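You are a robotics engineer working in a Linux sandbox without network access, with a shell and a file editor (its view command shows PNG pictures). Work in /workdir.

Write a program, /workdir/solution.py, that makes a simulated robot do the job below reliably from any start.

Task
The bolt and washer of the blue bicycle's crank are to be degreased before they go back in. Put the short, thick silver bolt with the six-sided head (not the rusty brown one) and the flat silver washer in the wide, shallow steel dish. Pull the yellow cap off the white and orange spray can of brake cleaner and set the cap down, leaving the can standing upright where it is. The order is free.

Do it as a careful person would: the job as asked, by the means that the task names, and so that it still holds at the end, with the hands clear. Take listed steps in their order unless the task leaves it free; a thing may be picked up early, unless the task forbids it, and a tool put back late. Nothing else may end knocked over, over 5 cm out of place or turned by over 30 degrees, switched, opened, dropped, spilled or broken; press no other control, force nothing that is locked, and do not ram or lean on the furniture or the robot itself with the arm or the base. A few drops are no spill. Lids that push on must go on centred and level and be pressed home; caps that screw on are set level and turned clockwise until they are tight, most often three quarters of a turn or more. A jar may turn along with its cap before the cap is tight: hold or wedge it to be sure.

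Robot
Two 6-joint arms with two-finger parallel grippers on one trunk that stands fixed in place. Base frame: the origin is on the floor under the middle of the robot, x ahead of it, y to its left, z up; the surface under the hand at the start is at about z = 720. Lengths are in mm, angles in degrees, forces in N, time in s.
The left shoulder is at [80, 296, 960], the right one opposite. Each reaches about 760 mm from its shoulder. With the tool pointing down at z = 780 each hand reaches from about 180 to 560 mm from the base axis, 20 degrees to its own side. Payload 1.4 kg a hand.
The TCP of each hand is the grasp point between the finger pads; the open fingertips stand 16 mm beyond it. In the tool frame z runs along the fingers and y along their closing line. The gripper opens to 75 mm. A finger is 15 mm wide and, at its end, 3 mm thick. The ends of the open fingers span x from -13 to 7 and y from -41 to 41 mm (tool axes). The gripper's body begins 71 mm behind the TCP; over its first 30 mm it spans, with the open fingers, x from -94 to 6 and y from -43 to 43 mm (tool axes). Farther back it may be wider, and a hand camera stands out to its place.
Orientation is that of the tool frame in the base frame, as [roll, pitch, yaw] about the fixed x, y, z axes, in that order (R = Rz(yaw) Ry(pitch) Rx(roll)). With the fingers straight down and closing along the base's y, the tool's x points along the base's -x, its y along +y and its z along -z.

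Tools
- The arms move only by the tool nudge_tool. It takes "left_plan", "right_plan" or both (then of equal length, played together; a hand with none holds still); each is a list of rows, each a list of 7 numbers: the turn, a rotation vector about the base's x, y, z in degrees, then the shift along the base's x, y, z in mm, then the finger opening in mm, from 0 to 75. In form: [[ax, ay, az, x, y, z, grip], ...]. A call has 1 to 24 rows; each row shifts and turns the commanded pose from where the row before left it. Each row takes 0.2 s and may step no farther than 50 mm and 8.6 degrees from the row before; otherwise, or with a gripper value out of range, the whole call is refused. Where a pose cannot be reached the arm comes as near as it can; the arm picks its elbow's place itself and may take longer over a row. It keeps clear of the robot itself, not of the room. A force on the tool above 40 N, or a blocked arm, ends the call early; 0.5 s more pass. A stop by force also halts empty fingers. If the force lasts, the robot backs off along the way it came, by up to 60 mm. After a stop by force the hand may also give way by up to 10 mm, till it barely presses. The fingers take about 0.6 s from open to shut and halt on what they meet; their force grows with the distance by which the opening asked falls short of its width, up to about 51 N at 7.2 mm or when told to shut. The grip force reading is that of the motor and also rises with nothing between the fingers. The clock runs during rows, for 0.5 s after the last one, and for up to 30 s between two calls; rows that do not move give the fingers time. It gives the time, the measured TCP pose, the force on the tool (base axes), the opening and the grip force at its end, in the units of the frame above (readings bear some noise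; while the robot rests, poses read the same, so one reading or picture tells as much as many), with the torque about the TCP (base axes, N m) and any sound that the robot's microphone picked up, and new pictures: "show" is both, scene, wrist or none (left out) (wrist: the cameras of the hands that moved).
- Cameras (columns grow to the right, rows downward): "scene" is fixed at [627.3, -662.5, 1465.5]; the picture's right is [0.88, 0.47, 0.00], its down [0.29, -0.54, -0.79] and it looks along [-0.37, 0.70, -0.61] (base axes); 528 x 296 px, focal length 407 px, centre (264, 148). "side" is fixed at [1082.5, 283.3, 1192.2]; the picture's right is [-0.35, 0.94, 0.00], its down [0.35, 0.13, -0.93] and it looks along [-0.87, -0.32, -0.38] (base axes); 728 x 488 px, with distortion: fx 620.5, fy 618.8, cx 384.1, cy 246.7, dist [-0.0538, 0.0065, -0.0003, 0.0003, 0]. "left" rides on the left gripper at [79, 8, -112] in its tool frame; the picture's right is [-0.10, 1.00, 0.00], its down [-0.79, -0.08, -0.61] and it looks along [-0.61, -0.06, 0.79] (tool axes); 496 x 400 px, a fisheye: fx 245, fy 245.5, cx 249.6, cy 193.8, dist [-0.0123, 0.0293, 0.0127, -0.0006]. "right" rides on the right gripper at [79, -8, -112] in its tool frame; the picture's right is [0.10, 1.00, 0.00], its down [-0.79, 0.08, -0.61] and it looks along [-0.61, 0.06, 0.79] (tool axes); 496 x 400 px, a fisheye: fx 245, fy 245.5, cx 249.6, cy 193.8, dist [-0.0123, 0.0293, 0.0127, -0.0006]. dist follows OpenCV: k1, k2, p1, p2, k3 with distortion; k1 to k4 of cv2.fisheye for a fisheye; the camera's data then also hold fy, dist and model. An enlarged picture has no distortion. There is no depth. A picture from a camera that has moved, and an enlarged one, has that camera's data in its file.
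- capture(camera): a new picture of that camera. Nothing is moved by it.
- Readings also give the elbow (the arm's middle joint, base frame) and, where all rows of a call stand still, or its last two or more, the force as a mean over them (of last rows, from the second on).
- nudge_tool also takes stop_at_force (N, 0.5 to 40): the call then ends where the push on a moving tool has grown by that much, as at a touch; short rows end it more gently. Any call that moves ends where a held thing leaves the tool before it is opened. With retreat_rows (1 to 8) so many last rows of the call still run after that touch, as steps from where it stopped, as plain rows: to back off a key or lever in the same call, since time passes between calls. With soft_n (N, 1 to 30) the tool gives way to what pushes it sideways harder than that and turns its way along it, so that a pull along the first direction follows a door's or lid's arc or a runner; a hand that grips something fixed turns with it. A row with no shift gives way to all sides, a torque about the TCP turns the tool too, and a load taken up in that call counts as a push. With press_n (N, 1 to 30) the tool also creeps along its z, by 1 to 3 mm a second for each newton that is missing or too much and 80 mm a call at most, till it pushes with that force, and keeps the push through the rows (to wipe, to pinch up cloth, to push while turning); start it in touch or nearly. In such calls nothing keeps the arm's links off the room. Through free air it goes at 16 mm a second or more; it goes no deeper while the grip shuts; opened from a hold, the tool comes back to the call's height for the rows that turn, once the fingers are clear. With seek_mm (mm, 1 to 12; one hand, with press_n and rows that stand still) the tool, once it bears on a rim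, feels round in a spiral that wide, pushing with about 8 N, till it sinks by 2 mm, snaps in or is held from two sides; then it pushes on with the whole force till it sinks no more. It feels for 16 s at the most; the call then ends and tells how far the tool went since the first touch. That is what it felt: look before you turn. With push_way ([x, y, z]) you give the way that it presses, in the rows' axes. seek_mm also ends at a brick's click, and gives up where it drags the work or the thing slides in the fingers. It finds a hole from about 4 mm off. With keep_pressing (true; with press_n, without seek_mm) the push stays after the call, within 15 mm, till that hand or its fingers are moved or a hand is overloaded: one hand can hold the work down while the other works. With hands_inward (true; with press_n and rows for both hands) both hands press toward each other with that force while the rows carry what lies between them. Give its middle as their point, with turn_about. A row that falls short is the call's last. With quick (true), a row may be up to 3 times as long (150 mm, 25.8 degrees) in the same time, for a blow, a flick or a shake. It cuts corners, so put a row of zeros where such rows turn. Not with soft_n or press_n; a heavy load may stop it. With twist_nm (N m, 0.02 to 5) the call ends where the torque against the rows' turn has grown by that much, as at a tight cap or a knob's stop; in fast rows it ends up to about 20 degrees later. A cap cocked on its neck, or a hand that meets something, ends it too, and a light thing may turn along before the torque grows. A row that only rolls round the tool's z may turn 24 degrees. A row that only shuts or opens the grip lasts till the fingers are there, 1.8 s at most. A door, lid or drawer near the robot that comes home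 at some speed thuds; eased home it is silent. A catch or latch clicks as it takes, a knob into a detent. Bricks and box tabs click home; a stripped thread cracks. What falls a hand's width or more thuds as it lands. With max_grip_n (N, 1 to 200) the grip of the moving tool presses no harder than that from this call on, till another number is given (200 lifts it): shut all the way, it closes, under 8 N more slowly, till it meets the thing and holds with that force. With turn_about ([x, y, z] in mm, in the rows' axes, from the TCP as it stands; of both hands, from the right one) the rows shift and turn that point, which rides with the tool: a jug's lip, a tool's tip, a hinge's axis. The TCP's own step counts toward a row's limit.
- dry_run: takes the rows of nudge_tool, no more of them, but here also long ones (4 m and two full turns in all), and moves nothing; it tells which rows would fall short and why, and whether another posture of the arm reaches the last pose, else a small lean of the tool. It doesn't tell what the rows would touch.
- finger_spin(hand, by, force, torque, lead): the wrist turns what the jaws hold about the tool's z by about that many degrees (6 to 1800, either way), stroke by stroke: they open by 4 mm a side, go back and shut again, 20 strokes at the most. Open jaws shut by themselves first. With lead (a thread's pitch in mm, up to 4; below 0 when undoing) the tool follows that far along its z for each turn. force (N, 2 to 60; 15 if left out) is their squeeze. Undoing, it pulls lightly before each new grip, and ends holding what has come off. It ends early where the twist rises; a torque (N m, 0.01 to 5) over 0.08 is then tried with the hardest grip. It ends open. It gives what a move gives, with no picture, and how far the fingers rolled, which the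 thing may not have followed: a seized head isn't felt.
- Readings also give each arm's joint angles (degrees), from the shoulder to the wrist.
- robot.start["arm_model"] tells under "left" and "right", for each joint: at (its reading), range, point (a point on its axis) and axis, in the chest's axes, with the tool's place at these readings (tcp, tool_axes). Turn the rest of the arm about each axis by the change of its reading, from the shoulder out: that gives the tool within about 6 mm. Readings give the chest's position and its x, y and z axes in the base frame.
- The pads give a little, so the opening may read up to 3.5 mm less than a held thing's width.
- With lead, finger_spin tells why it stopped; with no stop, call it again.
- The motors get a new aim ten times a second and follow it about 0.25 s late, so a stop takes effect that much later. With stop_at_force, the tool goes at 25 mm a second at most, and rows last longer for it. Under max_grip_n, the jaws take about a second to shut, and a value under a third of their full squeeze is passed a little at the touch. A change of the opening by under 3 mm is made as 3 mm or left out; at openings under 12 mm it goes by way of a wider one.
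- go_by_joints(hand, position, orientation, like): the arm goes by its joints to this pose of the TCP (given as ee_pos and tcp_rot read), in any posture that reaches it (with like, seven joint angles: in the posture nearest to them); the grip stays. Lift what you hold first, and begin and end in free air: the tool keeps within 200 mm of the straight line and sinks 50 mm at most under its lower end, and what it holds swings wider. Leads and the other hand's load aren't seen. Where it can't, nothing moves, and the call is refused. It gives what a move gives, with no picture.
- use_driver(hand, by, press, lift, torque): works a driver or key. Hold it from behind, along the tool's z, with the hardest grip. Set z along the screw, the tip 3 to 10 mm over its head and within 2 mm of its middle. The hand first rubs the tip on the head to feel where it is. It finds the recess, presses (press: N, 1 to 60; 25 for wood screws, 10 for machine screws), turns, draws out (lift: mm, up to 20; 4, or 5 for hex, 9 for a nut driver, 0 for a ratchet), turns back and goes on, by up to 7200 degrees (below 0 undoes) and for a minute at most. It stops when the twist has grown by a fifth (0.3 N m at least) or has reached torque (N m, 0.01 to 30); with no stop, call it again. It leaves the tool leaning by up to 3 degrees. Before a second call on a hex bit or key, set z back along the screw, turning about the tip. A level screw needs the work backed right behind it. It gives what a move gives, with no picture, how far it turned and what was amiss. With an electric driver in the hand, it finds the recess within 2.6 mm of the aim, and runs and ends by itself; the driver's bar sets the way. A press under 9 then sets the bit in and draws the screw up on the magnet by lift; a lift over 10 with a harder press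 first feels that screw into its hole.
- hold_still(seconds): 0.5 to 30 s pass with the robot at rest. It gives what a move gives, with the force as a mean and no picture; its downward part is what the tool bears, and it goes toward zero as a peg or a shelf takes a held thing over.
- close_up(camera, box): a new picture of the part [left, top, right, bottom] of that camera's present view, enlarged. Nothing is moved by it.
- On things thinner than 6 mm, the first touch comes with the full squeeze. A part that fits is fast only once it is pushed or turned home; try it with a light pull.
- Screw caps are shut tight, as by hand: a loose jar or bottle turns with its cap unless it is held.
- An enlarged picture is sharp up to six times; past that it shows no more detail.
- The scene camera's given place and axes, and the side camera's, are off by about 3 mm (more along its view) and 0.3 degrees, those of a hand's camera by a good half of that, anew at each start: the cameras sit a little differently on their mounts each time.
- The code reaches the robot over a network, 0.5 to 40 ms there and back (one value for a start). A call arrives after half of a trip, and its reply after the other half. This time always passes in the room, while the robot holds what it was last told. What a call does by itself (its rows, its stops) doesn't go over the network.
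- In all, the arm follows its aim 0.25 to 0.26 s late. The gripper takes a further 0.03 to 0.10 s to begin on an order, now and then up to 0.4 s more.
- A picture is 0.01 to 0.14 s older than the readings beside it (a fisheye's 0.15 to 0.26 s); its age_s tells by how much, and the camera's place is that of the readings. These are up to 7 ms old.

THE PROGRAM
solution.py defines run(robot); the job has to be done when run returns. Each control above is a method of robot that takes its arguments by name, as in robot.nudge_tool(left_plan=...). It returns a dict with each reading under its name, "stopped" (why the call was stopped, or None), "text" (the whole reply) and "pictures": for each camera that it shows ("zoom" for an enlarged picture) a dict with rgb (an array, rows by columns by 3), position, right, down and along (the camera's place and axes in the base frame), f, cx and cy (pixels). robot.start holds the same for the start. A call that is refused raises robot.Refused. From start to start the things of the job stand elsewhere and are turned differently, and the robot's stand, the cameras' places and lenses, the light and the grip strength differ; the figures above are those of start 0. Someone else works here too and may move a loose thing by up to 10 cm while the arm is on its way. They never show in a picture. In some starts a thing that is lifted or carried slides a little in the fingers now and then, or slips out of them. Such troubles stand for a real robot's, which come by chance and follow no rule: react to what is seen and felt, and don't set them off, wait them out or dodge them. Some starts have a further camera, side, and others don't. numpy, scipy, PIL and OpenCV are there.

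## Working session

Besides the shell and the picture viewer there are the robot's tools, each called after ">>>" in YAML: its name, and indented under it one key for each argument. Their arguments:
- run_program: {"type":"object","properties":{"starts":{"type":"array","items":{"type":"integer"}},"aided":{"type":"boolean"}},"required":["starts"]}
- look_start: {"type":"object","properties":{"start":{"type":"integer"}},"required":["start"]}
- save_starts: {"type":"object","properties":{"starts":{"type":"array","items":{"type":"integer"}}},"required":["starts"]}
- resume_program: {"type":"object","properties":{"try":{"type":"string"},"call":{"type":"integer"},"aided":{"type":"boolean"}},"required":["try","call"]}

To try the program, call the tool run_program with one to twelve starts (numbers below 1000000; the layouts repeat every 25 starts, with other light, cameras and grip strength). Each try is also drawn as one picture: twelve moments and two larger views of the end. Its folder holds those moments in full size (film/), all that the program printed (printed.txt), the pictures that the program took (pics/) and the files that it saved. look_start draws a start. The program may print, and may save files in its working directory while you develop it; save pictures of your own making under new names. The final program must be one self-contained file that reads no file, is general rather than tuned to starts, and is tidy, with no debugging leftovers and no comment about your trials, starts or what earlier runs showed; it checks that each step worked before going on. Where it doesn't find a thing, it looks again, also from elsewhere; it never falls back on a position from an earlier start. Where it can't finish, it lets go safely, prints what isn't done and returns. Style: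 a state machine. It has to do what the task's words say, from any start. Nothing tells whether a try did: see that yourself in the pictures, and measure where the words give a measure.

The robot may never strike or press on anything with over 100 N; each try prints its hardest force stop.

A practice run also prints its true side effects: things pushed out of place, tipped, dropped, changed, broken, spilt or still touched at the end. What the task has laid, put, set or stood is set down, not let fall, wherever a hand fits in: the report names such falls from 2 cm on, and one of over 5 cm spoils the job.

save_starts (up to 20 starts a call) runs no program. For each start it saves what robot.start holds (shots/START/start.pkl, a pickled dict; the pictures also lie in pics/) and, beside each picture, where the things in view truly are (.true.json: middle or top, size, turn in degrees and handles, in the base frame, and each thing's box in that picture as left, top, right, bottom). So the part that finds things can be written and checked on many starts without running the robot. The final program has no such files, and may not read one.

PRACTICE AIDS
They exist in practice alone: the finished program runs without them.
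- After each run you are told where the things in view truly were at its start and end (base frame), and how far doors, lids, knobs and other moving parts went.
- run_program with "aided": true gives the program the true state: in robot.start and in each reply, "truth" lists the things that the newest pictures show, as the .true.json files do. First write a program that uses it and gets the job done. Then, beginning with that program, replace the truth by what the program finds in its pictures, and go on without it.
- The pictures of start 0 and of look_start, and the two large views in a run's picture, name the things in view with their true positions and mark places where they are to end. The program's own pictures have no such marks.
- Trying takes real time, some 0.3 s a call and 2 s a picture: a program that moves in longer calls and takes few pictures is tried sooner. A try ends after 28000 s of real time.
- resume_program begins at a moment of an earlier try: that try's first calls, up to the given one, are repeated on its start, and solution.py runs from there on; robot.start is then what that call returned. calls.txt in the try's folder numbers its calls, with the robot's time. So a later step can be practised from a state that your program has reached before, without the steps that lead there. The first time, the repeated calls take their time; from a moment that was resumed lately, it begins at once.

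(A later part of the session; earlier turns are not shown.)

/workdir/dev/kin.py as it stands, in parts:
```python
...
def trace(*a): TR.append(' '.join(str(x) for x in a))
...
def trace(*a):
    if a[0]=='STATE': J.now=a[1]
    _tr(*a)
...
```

View /workdir/v/show.png

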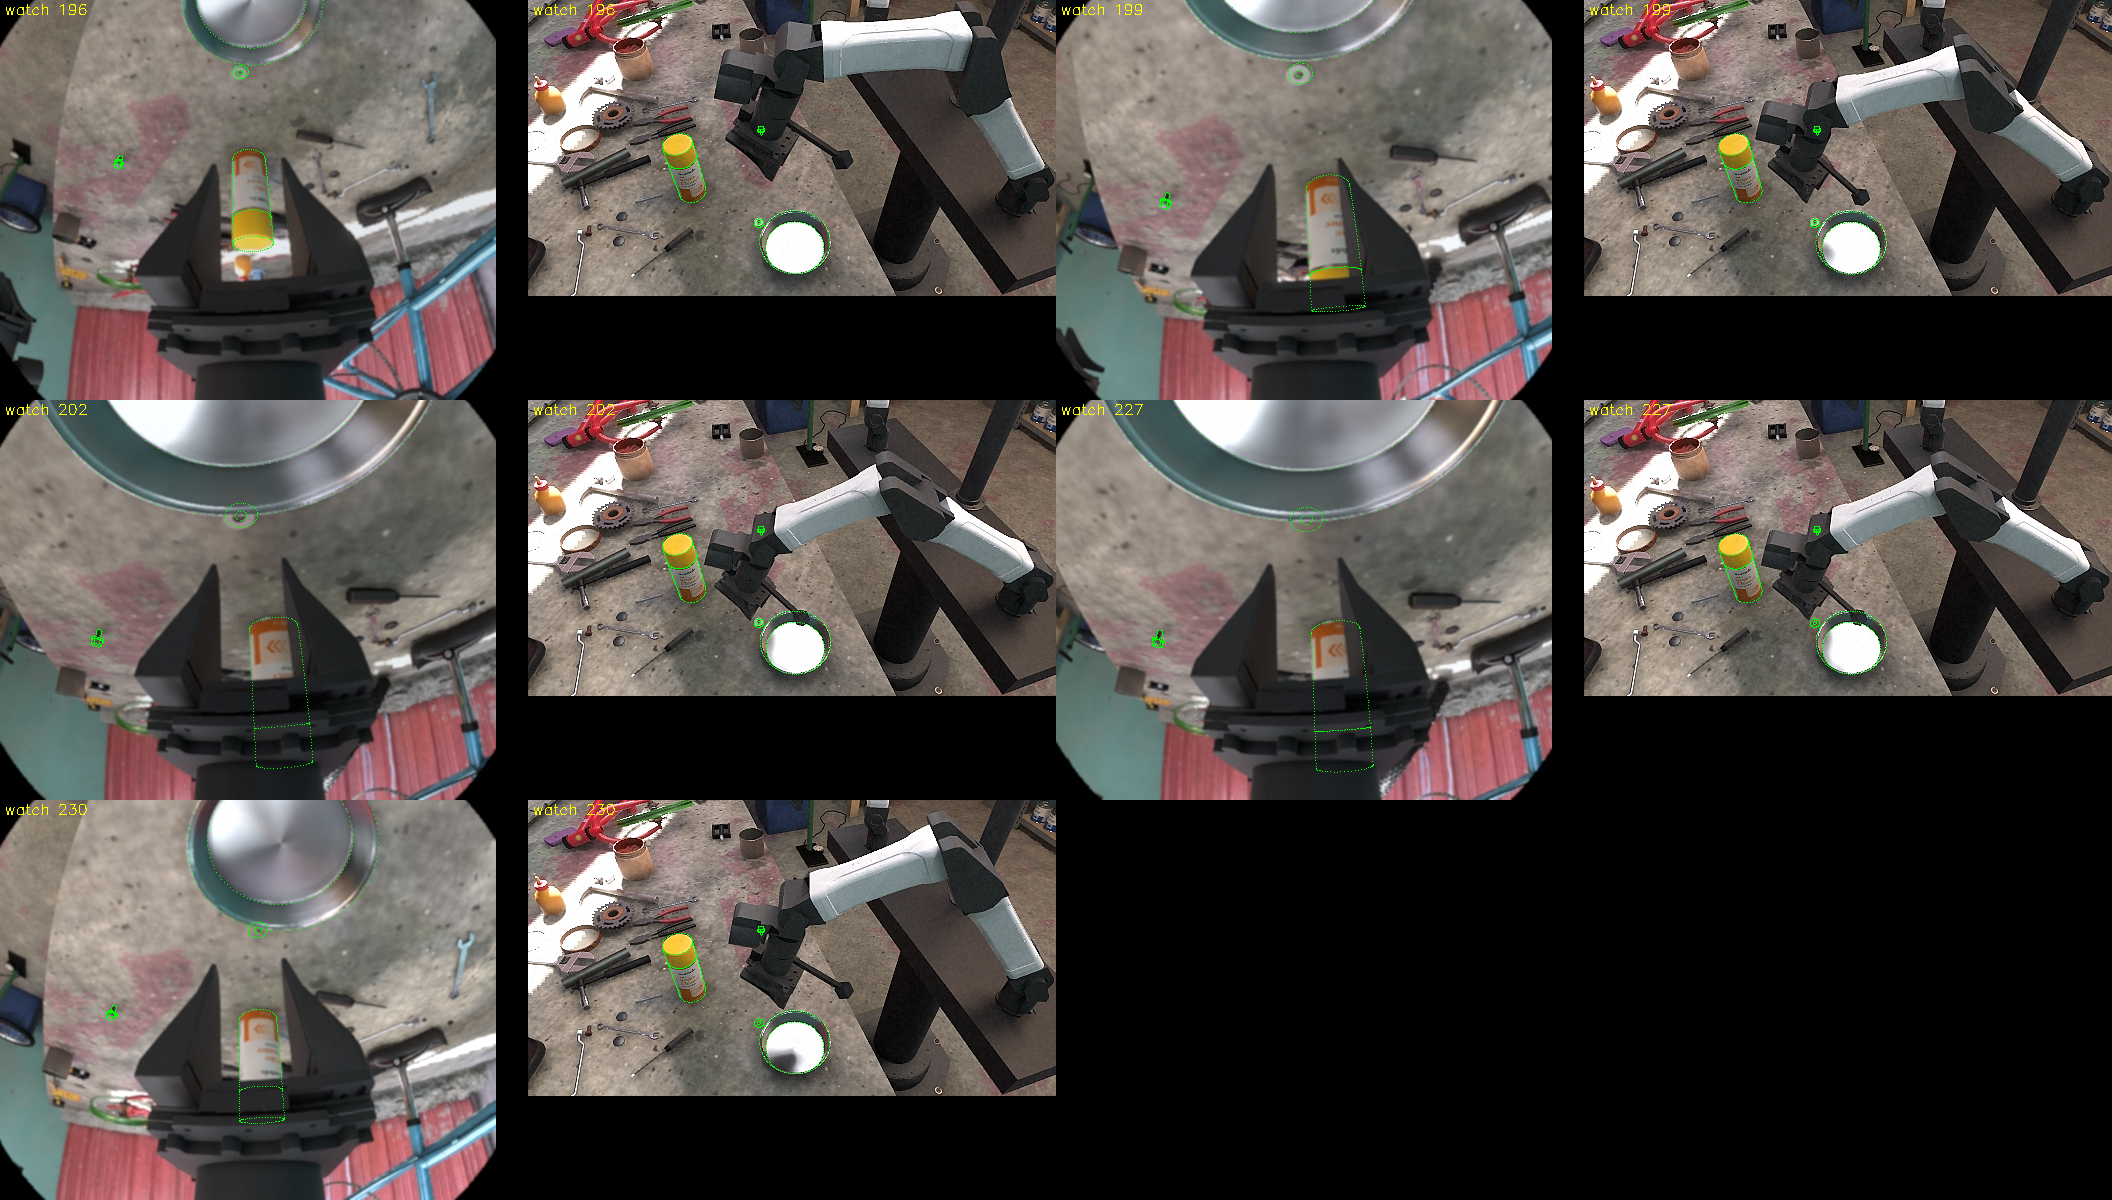

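```bash
cd /workdir; cat > dev/pinchstat.py <<'E'
import re,glob,sys,numpy as np
np.set_printoptions(suppress=True,precision=1,linewidth=200)
arr=lambda s:np.array(s.replace(',',' ').split(),float)
for f in sorted(sum((glob.glob('runs/%s_*/trace.txt'%r) for r in sys.argv[2:]),[])):
    L=open(f).read().splitlines(); opts=[]; state=None; name=None
    for i,l in enumerate(L):
        if 'STATE' in l:
            state=l.split()[-1]
            if state=='plan_pick': opts=[]
        m=re.search(r'option (\w+) (\S+) \[(.*?)\]',l)
        if m and state=='plan_pick': opts.append((float(m[2]),m[1],arr(m[3])))
        m=re.search(r'(sight|seek) (\w+) <',l)
        if m and m[1]=='sight': name=m[2]
        m=re.search(r'\] down \[(.*?)\]',l)
        if m and state=='pinch':
            _,arm,st=max(opts,key=lambda o:o[0]); d=arr(m[1]); h=np.radians(st[3])
            w=re.search(r' w (\S+)',L[i+1])[1]
            kind='washer' if st[2]<738.5 and (name=='washer' or st[2]<737.5) else name
            if kind==sys.argv[1]:
                mt=[x for x in L if 'mount '+arm in x]
                nxt=[re.search(r' w (\S+)',x)[1] for x in L[i+2:i+12] if 'nudge '+arm in x][:3]
                print(f.split('/')[1],l.split()[0],arm,st[:5],'ahead %.1f aside %.1f up %.1f'%(d[0]*np.cos(h)+d[1]*np.sin(h),-d[0]*np.sin(h)+d[1]*np.cos(h),d[2]),'dtilt %.1f lean %.1f'%(d[4],d[5]),'w',w,nxt,mt[0].split(arm)[1] if mt else '')
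E
python3 dev/pinchstat.py washer 014 015 016 017 018 019 020 021 022
```

```text
015_start0 [116 left [326.2  11.8 736.9 -47.3  10. ] ahead -0.8 aside 0.3 up -0.3 dtilt -0.2 lean 0.3 w 17.90 ['17.90', '17.90']  [-0.52 -1.43 -2.3 ]
015_start12 [114 left [397.8  15.3 736.9 -40.1  10. ] ahead 0.1 aside -0.3 up -1.7 dtilt 0.4 lean -0.1 w 18.10 ['17.90', '17.90']  [ 1.04  1.29 -0.24]
015_start3 [111 left [286.7   2.2 736.9 -52.7  10. ] ahead -0.8 aside -0.4 up -1.2 dtilt -0.6 lean 0.5 w 18.10 ['18.10', '18.10']  [-0.93  0.29  1.2 ]
015_start7 [112 left [393.1  20.2 736.9 -50.   10. ] ahead 1.1 aside -0.0 up -1.4 dtilt 1.0 lean 0.1 w 17.90 ['17.90', '17.90']  [-0.06 -1.54  0.8 ]
016_start10 [106 left [432.2  71.3 736.9 -31.6  10. ] ahead -1.6 aside -0.3 up -1.9 dtilt -0.7 lean -0.1 w 18.00 ['18.00', '18.00']  [ 0.52  0.41 -0.56]
016_start19 [127 left [563.1  54.6 737.1 -26.   30. ] ahead 1.9 aside -0.0 up -0.4 dtilt 0.6 lean -0.1 w 0.00 ['0.00', '0.00', '38.10']  [-0.4   1.96  0.88]
016_start19 [761 right [544.5  69.7 735.9  87.8  45. ] ahead 3.3 aside -2.8 up -0.6 dtilt 1.8 lean -0.7 w 0.00 ['0.00', '0.00', '37.70']  [ 0.31  0.   -0.81]
016_start2 [111 left [413.4  37.3 736.9 -36.6  10. ] ahead -1.2 aside 0.4 up -2.1 dtilt 0.1 lean -0.0 w 17.90 ['17.90', '17.90']  [-2.   -1.27  0.88]
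016_start23 [111 left [453.8 140.9 736.9 -22.   10. ] ahead -0.2 aside -0.1 up -0.8 dtilt -0.0 lean -0.1 w 18.20 ['18.20', '18.20']  [ 0.05  1.54 -3.73]
016_start5 [115 left [576.6  42.  736.8 -16.4  35. ] ahead 0.4 aside -0.1 up -1.0 dtilt 0.4 lean 0.1 w 17.80 ['17.80', '17.80']  [-2.33  0.15  2.75]
016_start8 [110 left [405.  138.7 737.1  15.   15. ] ahead -0.7 aside 0.5 up -0.9 dtilt -0.4 lean -0.1 w 17.80 ['17.80', '17.80']  [ 1.8   0.5  -2.71]
019_start1 [114 left [298.5 187.8 736.9 -25.2  10. ] ahead -2.1 aside -0.2 up -1.3 dtilt -0.9 lean -0.1 w 17.90 ['17.90', '17.90', '26.90']  [-3.17  1.63  3.14]
019_start1 [223 left [352.3 205.1 737.3   1.9  20. ] ahead -0.5 aside 0.7 up -0.9 dtilt -0.1 lean -0.0 w 17.90 ['17.90', '17.90']  [-3.17  1.63  3.14]
019_start19 [129 left [565.4  53.5 737.1 -26.   30. ] ahead -2.1 aside 0.8 up -0.8 dtilt -1.1 lean 0.1 w 18.00 ['18.00', '18.00', '26.90']  [-0.36  1.94  0.8 ]
019_start21 [112 left [351.7  -7.7 736.9 -66.4  10. ] ahead -2.4 aside -0.9 up -1.0 dtilt -1.1 lean -0.1 w 17.90 ['17.90', '17.90', '27.00']  [ 0.08 -0.07 -0.49]
019_start23 [109 left [457.3 139.9 736.9 -22.   10. ] ahead -1.4 aside 0.1 up -0.2 dtilt -0.3 lean 0.1 w 17.90 ['17.90', '17.90']  [ 0.05  1.54 -3.73]
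019_start5 [115 left [579.4  40.5 736.8 -16.5  35. ] ahead -1.0 aside 1.6 up -1.1 dtilt 0.5 lean -0.1 w 1.40 ['1.40', '1.40', '38.50']  [-2.33  0.23  2.67]
019_start9 [112 left [242.6 160.6 736.9 -37.3  10. ] ahead -3.6 aside -5.5 up 67.4 dtilt -0.5 lean -0.2 w 0.00 ['0.00', '0.00', '38.10']  [ 0.96  1.16 -0.81]
019_start9 [201 left [243.  161.  736.9 -37.2  10. ] ahead 5.9 aside 14.2 up 71.3 dtilt 0.5 lean -0.3 w 0.00 ['0.00', '0.00', '38.10']  [ 0.96  1.16 -0.81]
019_start9 [290 left [242.2 161.4 736.9 -37.2  10. ] ahead 0.0 aside 1.1 up 71.9 dtilt 0.6 lean -0.4 w 0.00 ['0.00', '0.00', '38.10']  [ 0.96  1.16 -0.81]
019_start9 [377 left [242.6 162.2 736.9 -37.   10. ] ahead 2.4 aside 5.5 up 71.9 dtilt -0.2 lean 0.1 w 0.00 ['0.00', '0.00', '38.10']  [ 0.96  1.16 -0.81]
019_start9 [466 left [243.  160.6 736.9 -37.3  10. ] ahead 2.2 aside 2.3 up 72.1 dtilt 0.7 lean -0.2 w 0.00 ['0.00', '0.00', '38.10']  [ 0.96  1.16 -0.81]
019_start9 [559 left [242.6 161.  736.9 -37.2  10. ] ahead 4.0 aside 1.1 up 71.9 dtilt 0.0 lean -0.1 w 0.00 ['0.00', '0.00', '38.10']  [ 0.96  1.16 -0.81]
019_start9 [654 left [242.6 160.6 736.9 -37.3  10. ] ahead 13.6 aside 6.7 up 72.1 dtilt 0.3 lean 0.0 w 0.00 ['0.00', '0.00', '38.10']  [ 0.96  1.16 -0.81]
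022_start1 [114 left [298.  187.4 736.5 -35.2   5. ] ahead 0.7 aside 0.5 up -1.4 dtilt 0.2 lean 0.0 w 17.90 ['17.90', '17.90', '26.90']  [-3.17  1.63  3.14]
022_start1 [217 left [340.4 214.4 736.9   2.9  10. ] ahead -2.1 aside 0.9 up -1.0 dtilt -0.6 lean -0.0 w 18.00 ['18.00', '18.00']  [-3.17  1.63  3.14]
022_start16 [111 left [240.2 146.1 736.  -70.2   0. ] ahead 2.1 aside -0.5 up 0.2 dtilt 1.0 lean 0.2 w 17.80 ['17.80', '17.80']  [0.35 0.15 1.98]
022_start19 [116 left [565.8  53.9 737.1 -25.9  30. ] ahead 0.9 aside 0.7 up -0.8 dtilt -0.2 lean 0.1 w 0.00 ['0.00', '0.00', '38.10']  [-0.4   1.96  0.88]
022_start19 [222 left [546.1  63.1 737.2  14.   25. ] ahead -1.4 aside 0.1 up -0.0 dtilt -0.0 lean -0.1 w 17.70 ['17.70', '17.70', '26.90']  [-0.4   1.96  0.88]
022_start19 [329 left [ 523.8  122.6  736.5 -100.7    5. ] ahead 1.4 aside -0.4 up -0.7 dtilt -0.4 lean -0.4 w 18.00 ['18.00', '18.00']  [-0.4   1.96  0.88]
022_start21 [111 right [352.1  -3.9 737.1  65.3  15. ] ahead -1.0 aside 0.6 up -0.7 dtilt -0.0 lean -0.3 w 17.90 ['17.90', '17.90', '27.00']  [ 3.21 -0.24 -1.88]
022_start5 [114 left [580.2  40.1 736.8 -16.5  35. ] ahead -1.7 aside 0.7 up -1.0 dtilt -0.1 lean 0.2 w 17.60 ['17.80', '17.60', '26.60']  [-2.33  0.23  2.67]
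022_start5 [219 left [543.3 102.4 737.3 -52.1  20. ] ahead 0.7 aside 1.7 up -1.7 dtilt 1.0 lean 0.3 w 0.00 ['0.00', '0.00', '38.00']  [-2.33  0.23  2.67]
022_start9 [118 left [241.4 160.  736.  -77.2   0. ] ahead -1.4 aside -1.9 up -0.8 dtilt -1.0 lean -0.8 w 17.80 ['17.80', '27.00', '27.00']  [ 0.96  1.19 -0.89]
022_start9 [222 left [239.6 163.9 737.2 -87.   25. ] ahead -1.0 aside 0.4 up -1.2 dtilt -0.2 lean -0.1 w 17.80 ['17.80', '17.80']  [ 0.96  1.19 -0.89]
```

```bash
cd /workdir; ls -lt dev | head -70; for f in dev/e[3-7].py; do echo "== $f"; head -c 1200 $f; done
```

```text
total 252
-rw-r--r-- 1 agent agent 1372 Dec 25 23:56 pinchstat.py
-rw-r--r-- 1 agent agent 1017 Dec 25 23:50 t41.py
-rw-r--r-- 1 agent agent 4702 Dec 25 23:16 kin.py
-rw-r--r-- 1 agent agent  972 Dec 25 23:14 t40.py
-rw-r--r-- 1 agent agent 1829 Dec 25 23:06 t39.py
-rw-r--r-- 1 agent agent 1021 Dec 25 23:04 t38.py
-rw-r--r-- 1 agent agent  910 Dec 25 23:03 t37.py
-rw-r--r-- 1 agent agent  981 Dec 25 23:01 t36.py
-rw-r--r-- 1 agent agent  543 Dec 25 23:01 t35.py
-rw-r--r-- 1 agent agent 1555 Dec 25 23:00 t34.py
-rw-r--r-- 1 agent agent  704 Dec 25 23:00 t33.py
-rw-r--r-- 1 agent agent 1872 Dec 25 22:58 t32.py
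-rw-r--r-- 1 agent agent  978 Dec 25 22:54 e9.py
-rw-r--r-- 1 agent agent  735 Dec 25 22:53 t31.py
-rw-r--r-- 1 agent agent 1040 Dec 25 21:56 e8.py
-rw-r--r-- 1 agent agent 2012 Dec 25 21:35 e7.py
-rw-r--r-- 1 agent agent  652 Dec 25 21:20 show2.py
-rw-r--r-- 1 agent agent 1351 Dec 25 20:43 t29.py
-rw-r--r-- 1 agent agent  359 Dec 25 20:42 t30.py
-rw-r--r-- 1 agent agent 1002 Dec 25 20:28 t28.py
-rw-r--r-- 1 agent agent  509 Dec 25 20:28 t27.py
-rw-r--r-- 1 agent agent 1079 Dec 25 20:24 t26.py
-rw-r--r-- 1 agent agent  275 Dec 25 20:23 t25.py
-rw-r--r-- 1 agent agent  904 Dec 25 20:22 t24.py
-rw-r--r-- 1 agent agent  989 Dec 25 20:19 t23.py
-rw-r--r-- 1 agent agent  469 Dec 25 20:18 t22.py
-rw-r--r-- 1 agent agent 2915 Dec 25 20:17 t21.py
-rw-r--r-- 1 agent agent 1384 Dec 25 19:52 t20.py
-rw-r--r-- 1 agent agent  485 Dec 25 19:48 t19.py
-rw-r--r-- 1 agent agent  301 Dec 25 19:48 t18.py
-rw-r--r-- 1 agent agent  985 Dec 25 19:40 t17.py
-rw-r--r-- 1 agent agent  272 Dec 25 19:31 edit.py
-rw-r--r-- 1 agent agent  494 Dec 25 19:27 t16.py
-rw-r--r-- 1 agent agent  344 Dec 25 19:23 t15.py
-rw-r--r-- 1 agent agent  739 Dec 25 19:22 t14.py
-rw-r--r-- 1 agent agent 1053 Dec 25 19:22 show.py
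-rw-r--r-- 1 agent agent 1127 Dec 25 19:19 e6.py
-rw-r--r-- 1 agent agent  982 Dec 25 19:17 t13.py
-rw-r--r-- 1 agent agent  757 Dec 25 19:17 t12.py
-rw-r--r-- 1 agent agent 1348 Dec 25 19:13 e5.py
-rw-r--r-- 1 agent agent 1218 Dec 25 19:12 t11.py
-rw-r--r-- 1 agent agent 2096 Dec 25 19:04 harness.py
-rw-r--r-- 1 agent agent 1082 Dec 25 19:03 t10.py
-rw-r--r-- 1 agent agent  750 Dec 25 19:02 t9.py
-rw-r--r-- 1 agent agent  667 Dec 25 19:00 e4.py
-rwxr-xr-x 1 agent agent  242 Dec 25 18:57 build.sh
-rw-r--r-- 1 agent agent  932 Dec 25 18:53 load.py
-rw-r--r-- 1 agent agent 1056 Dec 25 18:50 t8.py
-rw-r--r-- 1 agent agent 1271 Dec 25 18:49 t7.py
-rw-r--r-- 1 agent agent  959 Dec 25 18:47 t6.py
-rw-r--r-- 1 agent agent 1156 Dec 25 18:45 t5.py
-rw-r--r-- 1 agent agent  690 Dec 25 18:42 t4.py
-rw-r--r-- 1 agent agent 1169 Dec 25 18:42 e3.py
-rw-r--r-- 1 agent agent 1716 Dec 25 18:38 t3.py
-rw-r--r-- 1 agent agent 1832 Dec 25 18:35 t2.py
-rw-r--r-- 1 agent agent 1304 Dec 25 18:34 e2.py
-rw-r--r-- 1 agent agent  816 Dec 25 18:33 t1.py
-rw-r--r-- 1 agent agent 3782 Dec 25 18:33 reg.py
-rw-r--r-- 1 agent agent 1284 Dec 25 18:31 e1.py
-rw-r--r-- 1 agent agent 4693 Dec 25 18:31 base.py
-rw-r--r-- 1 agent agent  852 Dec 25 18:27 mont.py
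== dev/e3.py
import pickle
def run(robot):
    rig=Rig(robot); D={'start':robot.start,'hand':[]}
    D['scene']=rig.scene_tiles(WORK_AREA,3)
    rig.map=TableMap(D['scene'])
    for st in [(300,300,965,0,10),(330,150,965,-20,15),(450,220,965,-10,30)]:
        for arm in (rig.left,rig.right):
            s=np.array(st)*[1,arm.side,1,arm.side,1]
            stop=arm.play(arm.rows([s])+arm.still(2))
            if stop: print(stop)
        for arm in (rig.left,rig.right):
            v,ok=rig.look(arm)
            if ok: rig.map.add(v)
            else: print('not located',arm.name,st)
            P=grid(WORK_AREA,10).reshape(-1,3); P=P[v.pixel_size(P)<1.9]
            tips=View(robot.close_up(camera=arm.name,box=[165,120,335,200])['pictures']['zoom'])
            D['hand'].append(dict(arm=arm.name,view=v,ok=ok,tiles=rig.hand_tiles(arm,v,P,3),pose=arm.pose,mount=arm.mount,tips=tips,width=arm.width))
    def strip(o):
        if isinstance(o,View): return ('View',o.__dict__)
        if isinstance(o,dict): return {k:strip(v) for k,v in o.items()}
        if isinstance(o,list): return [strip(v) for v in o]
        return o
    pickle.dump(strip(D),open('log.pkl','wb'))
== dev/e4.py

def MAIN(robot):
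    rig=Rig(robot); arm=rig.right
    arm.set_grip(38.)
    for x,y,h,t in ((380,-220,10,10),(400,-220,10,0),(520,-200,12,25),(560,-60,25,42)):
        s=pinching(np.array([x,y,TABLE]),np.array([h]),np.array([t]),2.)[0]
        arm.move(shifted(s,up=80)); arm.move(shifted(s,up=22),10.)
        arm.shift(np.array([0,0,-6.]),3)
        z0=arm.stance.copy(); print(x,y,h,t,s)
        for k in range(1,19):
            arm.shift(np.array([0,0,-2.]),1)
            print('  cmd %.0f'%(-2*k),(arm.stance-z0).round(1),np.array(rig.state['right_ft_force']))
            if rig.state['right_ft_force'][2]>14: break
        arm.shift(np.array([0,0,80.]),6)
== dev/e5.py

def MAIN(robot):
    job=Job(robot); job.calibrate(); job.survey(); rig=job.rig; room=job.room
    print(rig.left.model.limits.tolist(), abs(rig.left.model.upper), abs(rig.left.model.fore), rig.left.model.shoulder, rig.left.model.wrist_length, rig.left.model.wrist)
    arm=rig.right; can=job.things['can']
    h,t=fan(arm,can.place,range(-30,31,10),range(0,70,5))
    S=pinching(np.r_[can.place[:2],860.],h,t,22.)
    m=room.merit(arm,S,75.,'can',[(0,50)])-0.2*t; s=S[m.argmax()]; print(s,m.max())
    job.go(arm,shifted(s,up=60)); v=job.watch(arm)
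    z=rig.as_hand_view(arm,rig.enlarge(arm.name,[124,80,372,328]),5)
    f=fit_shape([v],CAN,can.place,12,1); print(f, fit_shape([z],CAN,can.place,12,1))
    s[:2]+=(f.place-can.place)[:2]
    arm.creep(s); arm.set_grip(0.)
    def rep(k): print(k,(arm.stance-s).round(1),np.array(rig.state['right_ft_force']),arm.width,rig.state['right_grasp_force'],rig.state['truth'] and [(t['name'][:5],t['centre'],t.get('tilt')) for t in rig.state['truth'] if t['name'] in('lid','brake cleaner can')])
    for k in range(8):
        rig.nudge({arm:[[0,0,0,0,0,3.,0]]+arm.still(1)},show='scene' if k%2 else 'none'); rep(k)
    rig.scene_tiles(around(can.place,40== dev/e6.py

def MAIN(robot):
    job=Job(robot); job.calibrate(); job.survey(); rig=job.rig; room=job.room
    job.plan_cap(); job.hold_can(); H,P=job.holder,job.arm
    s=job.stance; way = shifted([0, 0, 0, *s[3:]], ahead=1)[:3]
    job.slide_around_can(P,s)
    rig.scene_tiles(around(job.things['can'].place,10),3,130)
    P.set_grip(0.)
    q={a:a.joints for a in (H,P)}; s0={a:a.stance for a in (H,P)}; LOG['k']=[]
    def rep(k):
        st=rig.state
        tr=robot.capture(camera='scene')['truth']
        print(k,*[x for a in(H,P) for x in((a.stance-s0[a]).round(1),np.array(st[a.name+'_ft_force']),a.width)],[(t['centre'],t.get('tilt')) for t in tr if t['name'] in('lid','brake cleaner can')])
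        for a in (H,P): LOG['k'].append((a.name,a.joints,a.model.inverse(a.aim[None])[0][0],st[a.name+'_ft_force'],st[a.name+'_moment']))
    rep(0)
    for f in (4,8,12,16): H.strain(q[H],-f*UP); rep(-f)
    for f in range(2,31,2):
        P.strain(q[P],f*UP); rep(f)
        if P.stance[2]-s0[P][2]>25: break
    rig.scene_tiles(around(job.things['can'].place,10),3,130)
    H.strain(q[H],0*UP); rep(0)
    H.set_grip(75.); rep(0)
== dev/e7.py
class Exp(Job):
    def missing(self): return [n for n in Job.missing(self) if n!="bolt"]
def MAIN(robot):
    J=Exp(robot); J.calibrate(); J.survey(); J.task="washer"; J.plan_pick(); arm=J.arm
    rng=np.random.default_rng(int(abs(robot.start["left_ee_pos"][0])*10))
    trials=[(t,o) for t in (20,30,45) for o in (-5,-2.5,0,2.5,5)]; rng.shuffle(trials)
    force=float(rng.choice([200,14])); heading=J.stance[3]
    arm.set_grip(38.0); J.go_above(arm,J.stance); J.watch(arm)
    for tilt,off in trials:
        try:
            th=J.things["washer"]
            J.stance=pinching(th.place-UP,np.array([[heading,tilt,0.]]),2.0)[0]
            J.go(arm,shifted(J.stance,up=32)); J.aim(J.rig.look(arm))
            arm.creep(shifted(J.stance,up=14)); J.aim(J.rig.look(arm))
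            arm.creep(shifted(J.stance,ahead=off),beyond=8.0)
            before=J.things["washer"].place; e=arm.stance-J.stance; way=level_way(J.stance); side=np.cross(UP,way)
            arm.strain(arm.joints,-1.5*UP); e1=arm.stance-J.stance; e[2]=e1[2]-e[2]
            arm.grip=0.0; arm.play(arm.still(8),max_grip_n=force); w=arm.width
            e2=arm.stance-J.stance
            arm.move(shifted(arm.stance,up=6),8.0); 
```

```bash
cd /workdir; tail -c 900 dev/e7.py; echo; cat runs/017_*/printed.txt runs/018_*/printed.txt | grep -v "^calls" | sort -k2,2n -k4,4n | cut -c1-170 | head -130
```

```text
            e2=arm.stance-J.stance
            arm.move(shifted(arm.stance,up=6),8.0); arm.play(arm.still(3)); w2=arm.width
            arm.creep(shifted(J.stance,ahead=off),beyond=3.0)
            arm.let_go(38.0); arm.move(shifted(arm.stance,up=60),10.0)
            d=J.sight(J.rig.look(arm),55).place-before
            print("F%d tilt %2d off %4.1f: ahead %4.1f side %4.1f z %4.1f | shut ahead %4.1f w %4.1f %4.1f | washer moved %5.1f %5.1f"%(force,tilt,off,e[:3]@way,e[:3]@side,e[2],e2[:3]@way,w,w2,d@way,d@side))
        except Trouble as t:
            print(tilt,off,t, "w",arm.width)
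            try:
                J.recover(); J.survey(); J.task="washer"; J.tries["washer"]=0; J.plan_pick(); arm=J.arm; heading=J.stance[3]
                J.rest(J.rig.other(arm)); arm.set_grip(38.0); J.go_above(arm,J.stance); J.watch(arm)
            except Exception as t: print("gave up",t); return

20 -5 a move was stopped: stopped in row 3 (left hand): the held thing left the tool; the commanded pose is now the measured one w 0.0
30 -5 a move was stopped: stopped in row 3 (left hand): the held thing left the tool; the commanded pose is now the measured one w 0.0
30 -5 a move was stopped: stopped in row 3 (left hand): the held thing left the tool; the commanded pose is now the measured one w 0.0
45 -5 a move was stopped: stopped in row 1 (left hand): the force on the tool passed its limit at 40 N (the readings are from after the stop); the commanded pose is now t
45 -5 a move was stopped: stopped in row 4 (left hand): the held thing left the tool; the commanded pose is now the measured one w 0.0
20 -2.5 a move was stopped: stopped in row 3 (left hand): the held thing left the tool; the commanded pose is now the measured one w 0.0
45 -2.5 a move was stopped: stopped in row 1 (left hand): the force on the tool passed its limit at 40 N (the readings are from after the stop); the commanded pose is now
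45 -2.5 a move was stopped: stopped in row 3 (left hand): the held thing left the tool; the commanded pose is now the measured one w 0.0
20 0 a move was stopped: stopped in row 3 (left hand): the held thing left the tool; the commanded pose is now the measured one w 0.0
F14 tilt 20 off  0.0: ahead -0.5 side -0.1 z  1.0 | shut ahead -2.1 w 18.2 18.2 | washer moved  -0.9  -0.8
F14 tilt 20 off  2.5: ahead  1.9 side -0.3 z  0.6 | shut ahead  0.8 w 18.2 18.2 | washer moved   2.3  -0.2
F14 tilt 20 off  2.5: ahead  2.3 side -0.1 z  0.5 | shut ahead  2.1 w 18.4 18.4 | washer moved   0.8  -0.5
F14 tilt 20 off  5.0: ahead  4.6 side  0.4 z  0.5 | shut ahead  4.2 w 18.4 18.4 | washer moved   1.9  -1.0
F14 tilt 20 off  5.0: ahead  4.7 side -0.0 z  0.5 | shut ahead  4.4 w 18.4 18.4 | washer moved   1.6   0.5
F14 tilt 20 off -2.5: ahead -2.2 side -0.2 z  0.9 | shut ahead -2.8 w 18.4 18.4 | washer moved  -1.2  -0.5
F14 tilt 20 off -5.0: ahead -4.8 side -0.1 z  0.6 | shut ahead -5.9 w  0.0  0.0 | washer moved   0.7   0.4
F14 tilt 30 off  0.0: ahead -0.5 side  0.3 z  0.4 | shut ahead -1.3 w 18.0 18.4 | washer moved   1.9   0.7
F14 tilt 30 off  0.0: ahead -0.6 side  0.1 z  0.9 | shut ahead -1.3 w 18.6 18.6 | washer moved   2.3  -0.2
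F14 tilt 30 off  2.5: ahead  2.4 side -0.4 z  0.8 | shut ahead  1.3 w 18.2 18.2 | washer moved   0.5  -0.6
F14 tilt 30 off  2.5: ahead  2.6 side  0.0 z  0.6 | shut ahead  1.8 w 18.4 18.4 | washer moved   1.0   0.6
F14 tilt 30 off  5.0: ahead  4.4 side -0.2 z  0.5 | shut ahead  3.8 w 18.2 18.2 | washer moved   1.3  -1.0
F14 tilt 30 off  5.0: ahead  4.8 side  0.3 z  0.2 | shut ahead  4.5 w 18.4 18.4 | washer moved  -0.1  -1.4
F14 tilt 30 off -2.5: ahead -2.4 side  0.1 z  0.6 | shut ahead -3.0 w 18.4 18.4 | washer moved   0.5   2.2
F14 tilt 30 off -2.5: ahead -3.0 side -0.3 z  0.8 | shut ahead -3.9 w 18.4 18.4 | washer moved   0.8  -0.4
F14 tilt 30 off -5.0: ahead -6.0 side -0.1 z  1.2 | shut ahead -7.8 w  0.0  0.0 | washer moved  12.5   0.6
F14 tilt 45 off  0.0: ahead  0.8 side  0.2 z  1.2 | shut ahead -0.0 w 18.2 18.2 | washer moved  -1.9   0.5
F14 tilt 45 off  0.0: ahead  0.8 side -0.5 z  1.0 | shut ahead  0.4 w 18.0 18.0 | washer moved   3.7   0.9
F14 tilt 45 off  2.5: ahead  2.4 side -0.2 z  0.7 | shut ahead  1.7 w 21.1 21.1 | washer moved   0.0   0.0
F14 tilt 45 off  2.5: ahead  4.4 side  0.1 z  0.3 | shut ahead  3.8 w 18.4 18.4 | washer moved  -1.4   1.5
F14 tilt 45 off  5.0: ahead  4.4 side -0.5 z  0.5 | shut ahead  3.7 w  0.0  0.0 | washer moved  -9.7  -0.3
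F14 tilt 45 off  5.0: ahead  6.9 side  0.3 z  0.4 | shut ahead  7.2 w  0.0  0.0 | washer moved  -9.0   0.1
F14 tilt 45 off -2.5: ahead -0.7 side -0.2 z  1.0 | shut ahead -0.8 w 18.6 18.6 | washer moved   1.4   0.2
F14 tilt 45 off -2.5: ahead -1.2 side  0.2 z  0.4 | shut ahead -1.6 w 18.0 18.0 | washer moved  -2.1  -0.3
F14 tilt 45 off -5.0: ahead -5.4 side -0.0 z  0.5 | shut ahead -5.8 w  0.0  0.0 | washer moved   5.7   0.1
F200 tilt 10 off  0.0: ahead -0.5 side -0.2 z -0.5 | shut ahead  1.5 w 17.9 17.9 | washer moved   0.1  -1.3
F200 tilt 10 off  0.0: ahead -1.8 side -0.1 z -1.9 | shut ahead  0.1 w 17.9 17.9 | washer moved   1.4   2.1
F200 tilt 10 off  2.5: ahead  1.5 side -0.1 z -0.9 | shut ahead  3.9 w 17.9 17.9 | washer moved  -0.7  -0.3
F200 tilt 10 off  2.5: ahead  2.4 side -0.4 z -1.6 | shut ahead  4.2 w 17.9 17.9 | washer moved   0.6   0.5
F200 tilt 10 off  5.0: ahead  4.2 side -0.1 z -0.6 | shut ahead  5.8 w 17.9 17.9 | washer moved  -0.8  -1.2
F200 tilt 10 off  5.0: ahead  5.1 side -0.3 z -1.8 | shut ahead  8.8 w 17.9 17.9 | washer moved  -2.7   1.0
F200 tilt 10 off -2.5: ahead -2.6 side -0.1 z -2.0 | shut ahead -2.2 w 17.9 17.9 | washer moved   4.3   0.2
F200 tilt 10 off -2.5: ahead -3.0 side  0.0 z -0.9 | shut ahead -2.5 w 17.9 17.9 | washer moved  -0.5  -1.9
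F200 tilt 10 off -5.0: ahead -5.3 side -0.0 z -0.8 | shut ahead -3.1 w 17.9 17.9 | washer moved   2.3  -0.4
F200 tilt 10 off -5.0: ahead -5.5 side -0.3 z -2.1 | shut ahead -1.3 w  0.0  0.0 | washer moved   2.2  -2.3
F200 tilt 20 off  0.0: ahead -0.0 side -0.3 z  0.7 | shut ahead -0.3 w 17.9 17.9 | washer moved   2.5   0.2
F200 tilt 20 off  0.0: ahead -0.1 side  0.2 z  0.6 | shut ahead -0.6 w 17.9 17.9 | washer moved   2.5   1.4
F200 tilt 20 off  2.5: ahead  1.1 side -0.3 z  0.6 | shut ahead  0.8 w 17.9 17.9 | washer moved   1.0  -0.4
F200 tilt 20 off  2.5: ahead  1.5 side  0.3 z  0.6 | shut ahead  1.3 w 17.9 17.9 | washer moved   0.2  -0.3
F200 tilt 20 off  5.0: ahead  5.3 side -0.3 z  0.4 | shut ahead  5.0 w 17.9 17.9 | washer moved   1.8   0.8
F200 tilt 20 off  5.0: ahead  5.5 side  0.2 z  0.6 | shut ahead  5.1 w 18.2 18.2 | washer moved  -1.6   0.8
F200 tilt 20 off -2.5: ahead -2.8 side -0.4 z  0.7 | shut ahead -2.8 w 17.9 17.9 | washer moved   2.7   0.7
F200 tilt 20 off -2.5: ahead -3.5 side  0.2 z  0.9 | shut ahead -3.8 w 17.9 17.9 | washer moved   1.1   1.8
F200 tilt 20 off -5.0: ahead -5.5 side -0.4 z  0.8 | shut ahead -5.3 w  0.0  0.0 | washer moved   1.9  -2.6
F200 tilt 20 off -5.0: ahead -6.1 side -0.3 z  0.6 | shut ahead -6.2 w 17.9 17.9 | washer moved   1.9  -0.5
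F200 tilt 30 off  0.0: ahead  1.4 side -0.2 z -0.7 | shut ahead  4.1 w 17.9 17.9 | washer moved   0.5  -1.1
F200 tilt 30 off  0.0: ahead -0.1 side  0.0 z -1.2 | shut ahead  1.7 w 17.9 17.9 | washer moved   1.3   1.0
F200 tilt 30 off  0.0: ahead -0.6 side -0.1 z  0.8 | shut ahead -1.2 w 17.9 17.9 | washer moved   1.2   2.4
F200 tilt 30 off  0.0: ahead -1.1 side  0.0 z  0.5 | shut ahead -0.9 w 17.9 17.9 | washer moved   3.5   1.0
F200 tilt 30 off  2.5: ahead  2.1 side  0.0 z  0.2 | shut ahead  1.7 w 17.9 17.9 | washer moved  -1.3  -0.1
F200 tilt 30 off  2.5: ahead  3.4 side -0.2 z  0.7 | shut ahead  2.9 w 17.9 17.9 | washer moved  -1.8   1.1
F200 tilt 30 off  2.5: ahead  4.7 side  0.3 z -1.2 | shut ahead  4.7 w 17.9 17.9 | washer moved  -2.9   1.9
F200 tilt 30 off  5.0: ahead  3.8 side  0.3 z  0.6 | shut ahead  3.5 w 17.9 17.9 | washer moved   3.8   0.3
F200 tilt 30 off  5.0: ahead  4.0 side  0.0 z -1.2 | shut ahead 10.4 w 17.9 17.9 | washer moved   2.6   0.5
F200 tilt 30 off  5.0: ahead  4.6 side -0.3 z  0.2 | shut ahead  4.2 w 17.9 17.9 | washer moved   2.5  -0.7
F200 tilt 30 off  5.0: ahead  4.7 side -0.5 z -0.5 | shut ahead  9.2 w 17.9 17.9 | washer moved   2.2  -1.3
F200 tilt 30 off -2.5: ahead -2.6 side  0.1 z  0.5 | shut ahead -2.8 w 17.9 17.9 | washer moved   2.6   1.1
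F200 tilt 30 off -2.5: ahead -2.6 side  0.3 z  0.9 | shut ahead -2.9 w 17.9 17.9 | washer moved   2.5   1.3
F200 tilt 30 off -2.5: ahead -2.7 side -0.1 z -0.3 | shut ahead  0.0 w 17.9 17.9 | washer moved   0.5  -2.4
F200 tilt 30 off -2.5: ahead -3.5 side -0.3 z -1.5 | shut ahead  1.2 w 17.9 17.9 | washer moved   0.4  -1.2
F200 tilt 30 off -5.0: ahead -4.5 side  0.5 z -0.7 | shut ahead  0.3 w 17.9 17.9 | washer moved   3.1  -1.3
F200 tilt 30 off -5.0: ahead -4.8 side -0.1 z  0.8 | shut ahead -4.8 w 17.9 17.9 | washer moved   1.1   0.5
F200 tilt 30 off -5.0: ahead -5.6 side  0.0 z -1.5 | shut ahead  0.4 w 17.9 17.9 | washer moved   4.6   1.9
F200 tilt 45 off  0.0: ahead  0.1 side  0.1 z  0.7 | shut ahead -0.6 w 17.9 17.9 | washer moved   1.0   0.7
F200 tilt 45 off  0.0: ahead  0.5 side -0.1 z -0.5 | shut ahead  4.4 w 17.9 17.9 | washer moved   1.2  -0.8
F200 tilt 45 off  0.0: ahead  1.0 side  0.2 z -0.7 | shut ahead  4.2 w 17.9 17.9 | washer moved  -0.7   3.0
F200 tilt 45 off  0.0: ahead -2.0 side -0.2 z  0.6 | shut ahead -2.7 w 17.9 17.9 | washer moved   1.4   2.8
F200 tilt 45 off  2.5: ahead  2.3 side -0.1 z -0.8 | shut ahead  8.8 w 17.5 17.5 | washer moved   2.2   1.7
F200 tilt 45 off  2.5: ahead  3.0 side  0.1 z  0.6 | shut ahead  3.1 w 17.9 17.9 | washer moved   0.5   1.4
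F200 tilt 45 off  2.5: ahead  3.9 side -0.3 z  0.3 | shut ahead  3.3 w 17.9 17.9 | washer moved  -1.3  -0.1
F200 tilt 45 off  5.0: ahead  5.6 side  0.2 z  0.5 | shut ahead  5.2 w 17.9 17.5 | washer moved   2.0   0.4
F200 tilt 45 off  5.0: ahead  5.7 side  0.2 z  0.5 | shut ahead  5.3 w 17.9 17.9 | washer moved  -1.3   3.0
F200 tilt 45 off  5.0: ahead  6.0 side  0.2 z -0.8 | shut ahead 10.0 w 17.9 17.9 | washer moved   3.9   1.4
F200 tilt 45 off -2.5: ahead -2.1 side  0.3 z  0.4 | shut ahead -2.5 w 17.9 17.9 | washer moved  -0.1   1.4
F200 tilt 45 off -2.5: ahead -2.8 side -0.2 z -0.3 | shut ahead  0.4 w 17.9 17.9 | washer moved   5.2  -0.1
F200 tilt 45 off -2.5: ahead -3.4 side -0.2 z -0.9 | shut ahead  2.7 w 17.9 17.9 | washer moved   6.3   4.2
F200 tilt 45 off -5.0: ahead -5.3 side -0.0 z  0.4 | shut ahead -5.7 w 17.9 17.9 | washer moved   0.4   1.0
F200 tilt 45 off -5.0: ahead -5.8 side  0.0 z -0.8 | shut ahead -0.5 w  0.0  0.0 | washer moved  36.8   7.5
F200 tilt 45 off -5.0: ahead -6.6 side  0.6 z  0.6 | shut ahead -6.8 w  0.0  0.0 | washer moved   5.4   2.1
F8 tilt 10 off  0.0: ahead -0.2 side  0.3 z -1.7 | shut ahead  1.0 w 18.6 18.6 | washer moved   2.0   0.7
F8 tilt 10 off  0.0: ahead -1.2 side -0.7 z -1.7 | shut ahead  1.5 w 18.8 18.8 | washer moved   2.4   1.5
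F8 tilt 10 off  2.5: ahead  1.6 side  0.0 z -1.4 | shut ahead  3.2 w 18.6 18.6 | washer moved  -1.5  -0.7
F8 tilt 10 off  2.5: ahead  3.5 side  0.2 z -1.0 | shut ahead  4.8 w 18.4 18.4 | washer moved  -0.6   0.1
F8 tilt 10 off  5.0: ahead  5.0 side  0.2 z -1.4 | shut ahead  7.1 w 18.6 18.6 | washer moved  -1.3   1.0
F8 tilt 10 off  5.0: ahead  7.8 side  0.2 z -1.8 | shut ahead  8.4 w 18.8 18.8 | washer moved  -3.1   0.4
F8 tilt 10 off -2.5: ahead -2.4 side -0.0 z -1.5 | shut ahead -0.9 w 18.4 18.4 | washer moved  -1.3   2.0
F8 tilt 10 off -2.5: ahead -2.6 side -0.2 z -2.7 | shut ahead -1.7 w 18.6 18.6 | washer moved   1.8   1.0
F8 tilt 10 off -5.0: ahead -4.9 side -0.1 z -1.5 | shut ahead -3.3 w 18.6 18.6 | washer moved   1.1  -0.1
F8 tilt 10 off -5.0: ahead -5.1 side  0.1 z -1.9 | shut ahead  0.1 w 18.4 18.4 | washer moved  -0.1   0.9
F8 tilt 30 off  0.0: ahead -1.4 side  0.2 z -1.2 | shut ahead  9.1 w  0.0  0.0 | washer moved -27.4   2.0
F8 tilt 30 off  0.0: ahead -2.0 side  0.1 z -1.1 | shut ahead  8.2 w 18.4 18.4 | washer moved   2.0  -0.2
F8 tilt 30 off  2.5: ahead  0.4 side  0.4 z -1.1 | shut ahead 10.9 w  0.0  0.0 | washer moved  -9.9  -1.4
F8 tilt 30 off  2.5: ahead  2.0 side -0.3 z -1.0 | shut ahead  9.3 w 18.4 18.4 | washer moved   2.0   0.7
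F8 tilt 30 off  5.0: ahead  4.5 side -0.1 z -1.4 | shut ahead 13.6 w  0.0  0.0 | washer moved  -5.2  -0.7
F8 tilt 30 off  5.0: ahead  5.0 side -0.5 z -0.8 | shut ahead  9.9 w  0.0  0.0 | washer moved  -8.5   2.3
F8 tilt 30 off -2.5: ahead -1.8 side -0.3 z -1.4 | shut ahead  2.1 w 18.4 18.4 | washer moved   0.7   1.6
F8 tilt 30 off -2.5: ahead -2.0 side  0.1 z -1.2 | shut ahead  2.2 w  0.0  0.0 | washer moved  15.8   0.3
F8 tilt 30 off -5.0: ahead -5.8 side -0.0 z -1.8 | shut ahead  0.9 w 18.7 18.7 | washer moved   1.8   1.5
F8 tilt 30 off -5.0: ahead -6.3 side -0.6 z -1.5 | shut ahead  2.1 w 18.4 18.4 | washer moved   3.5   1.2
F8 tilt 45 off  0.0: ahead  2.2 side -0.3 z -1.0 | shut ahead  4.1 w 18.4 18.4 | washer moved  -2.6   1.2
F8 tilt 45 off  0.0: ahead -0.6 side -0.0 z -0.9 | shut ahead  5.4 w 18.6 18.6 | washer moved  -1.3   1.0
F8 tilt 45 off  2.5: ahead  2.8 side  0.1 z -1.1 | shut ahead  7.7 w  0.0  0.0 | washer moved  -9.5  -1.2
F8 tilt 45 off  2.5: ahead  6.2 side -0.4 z -0.7 | shut ahead  6.9 w  0.0  0.0 | washer moved  -8.4  -0.0
F8 tilt 45 off  5.0: ahead  5.3 side -0.2 z -0.8 | shut ahead 10.5 w  0.0  0.0 | washer moved  -7.6   0.4
F8 tilt 45 off  5.0: ahead  6.4 side  0.1 z -1.0 | shut ahead 11.1 w  0.0  0.0 | washer moved  -7.3   1.2
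F8 tilt 45 off -2.5: ahead -1.1 side  0.4 z -0.7 | shut ahead  1.9 w 18.4 18.4 | washer moved  -2.9  -1.3
F8 tilt 45 off -5.0: ahead -4.5 side  0.3 z -1.1 | shut ahead -3.0 w  0.0  0.0 | washer moved  12.0  -1.9
F8 tilt 45 off -5.0: ahead -6.0 side -0.2 z -1.0 | shut ahead  2.8 w 18.4 18.4 | washer moved  -1.4   0.1
30 2.5 a move was stopped: stopped in row 2 (left hand): the held thing left the tool; the commanded pose is now the measured one w 0.0
45 2.5 a move was stopped: stopped in row 1 (left hand): the force on the tool passed its limit at 40 N (the readings are from after the stop); the commanded pose is now 
45 5 a move was stopped: stopped in row 1 (left hand): the force on the tool passed its limit at 40 N (the readings are from after the stop); the commanded pose is now th
```

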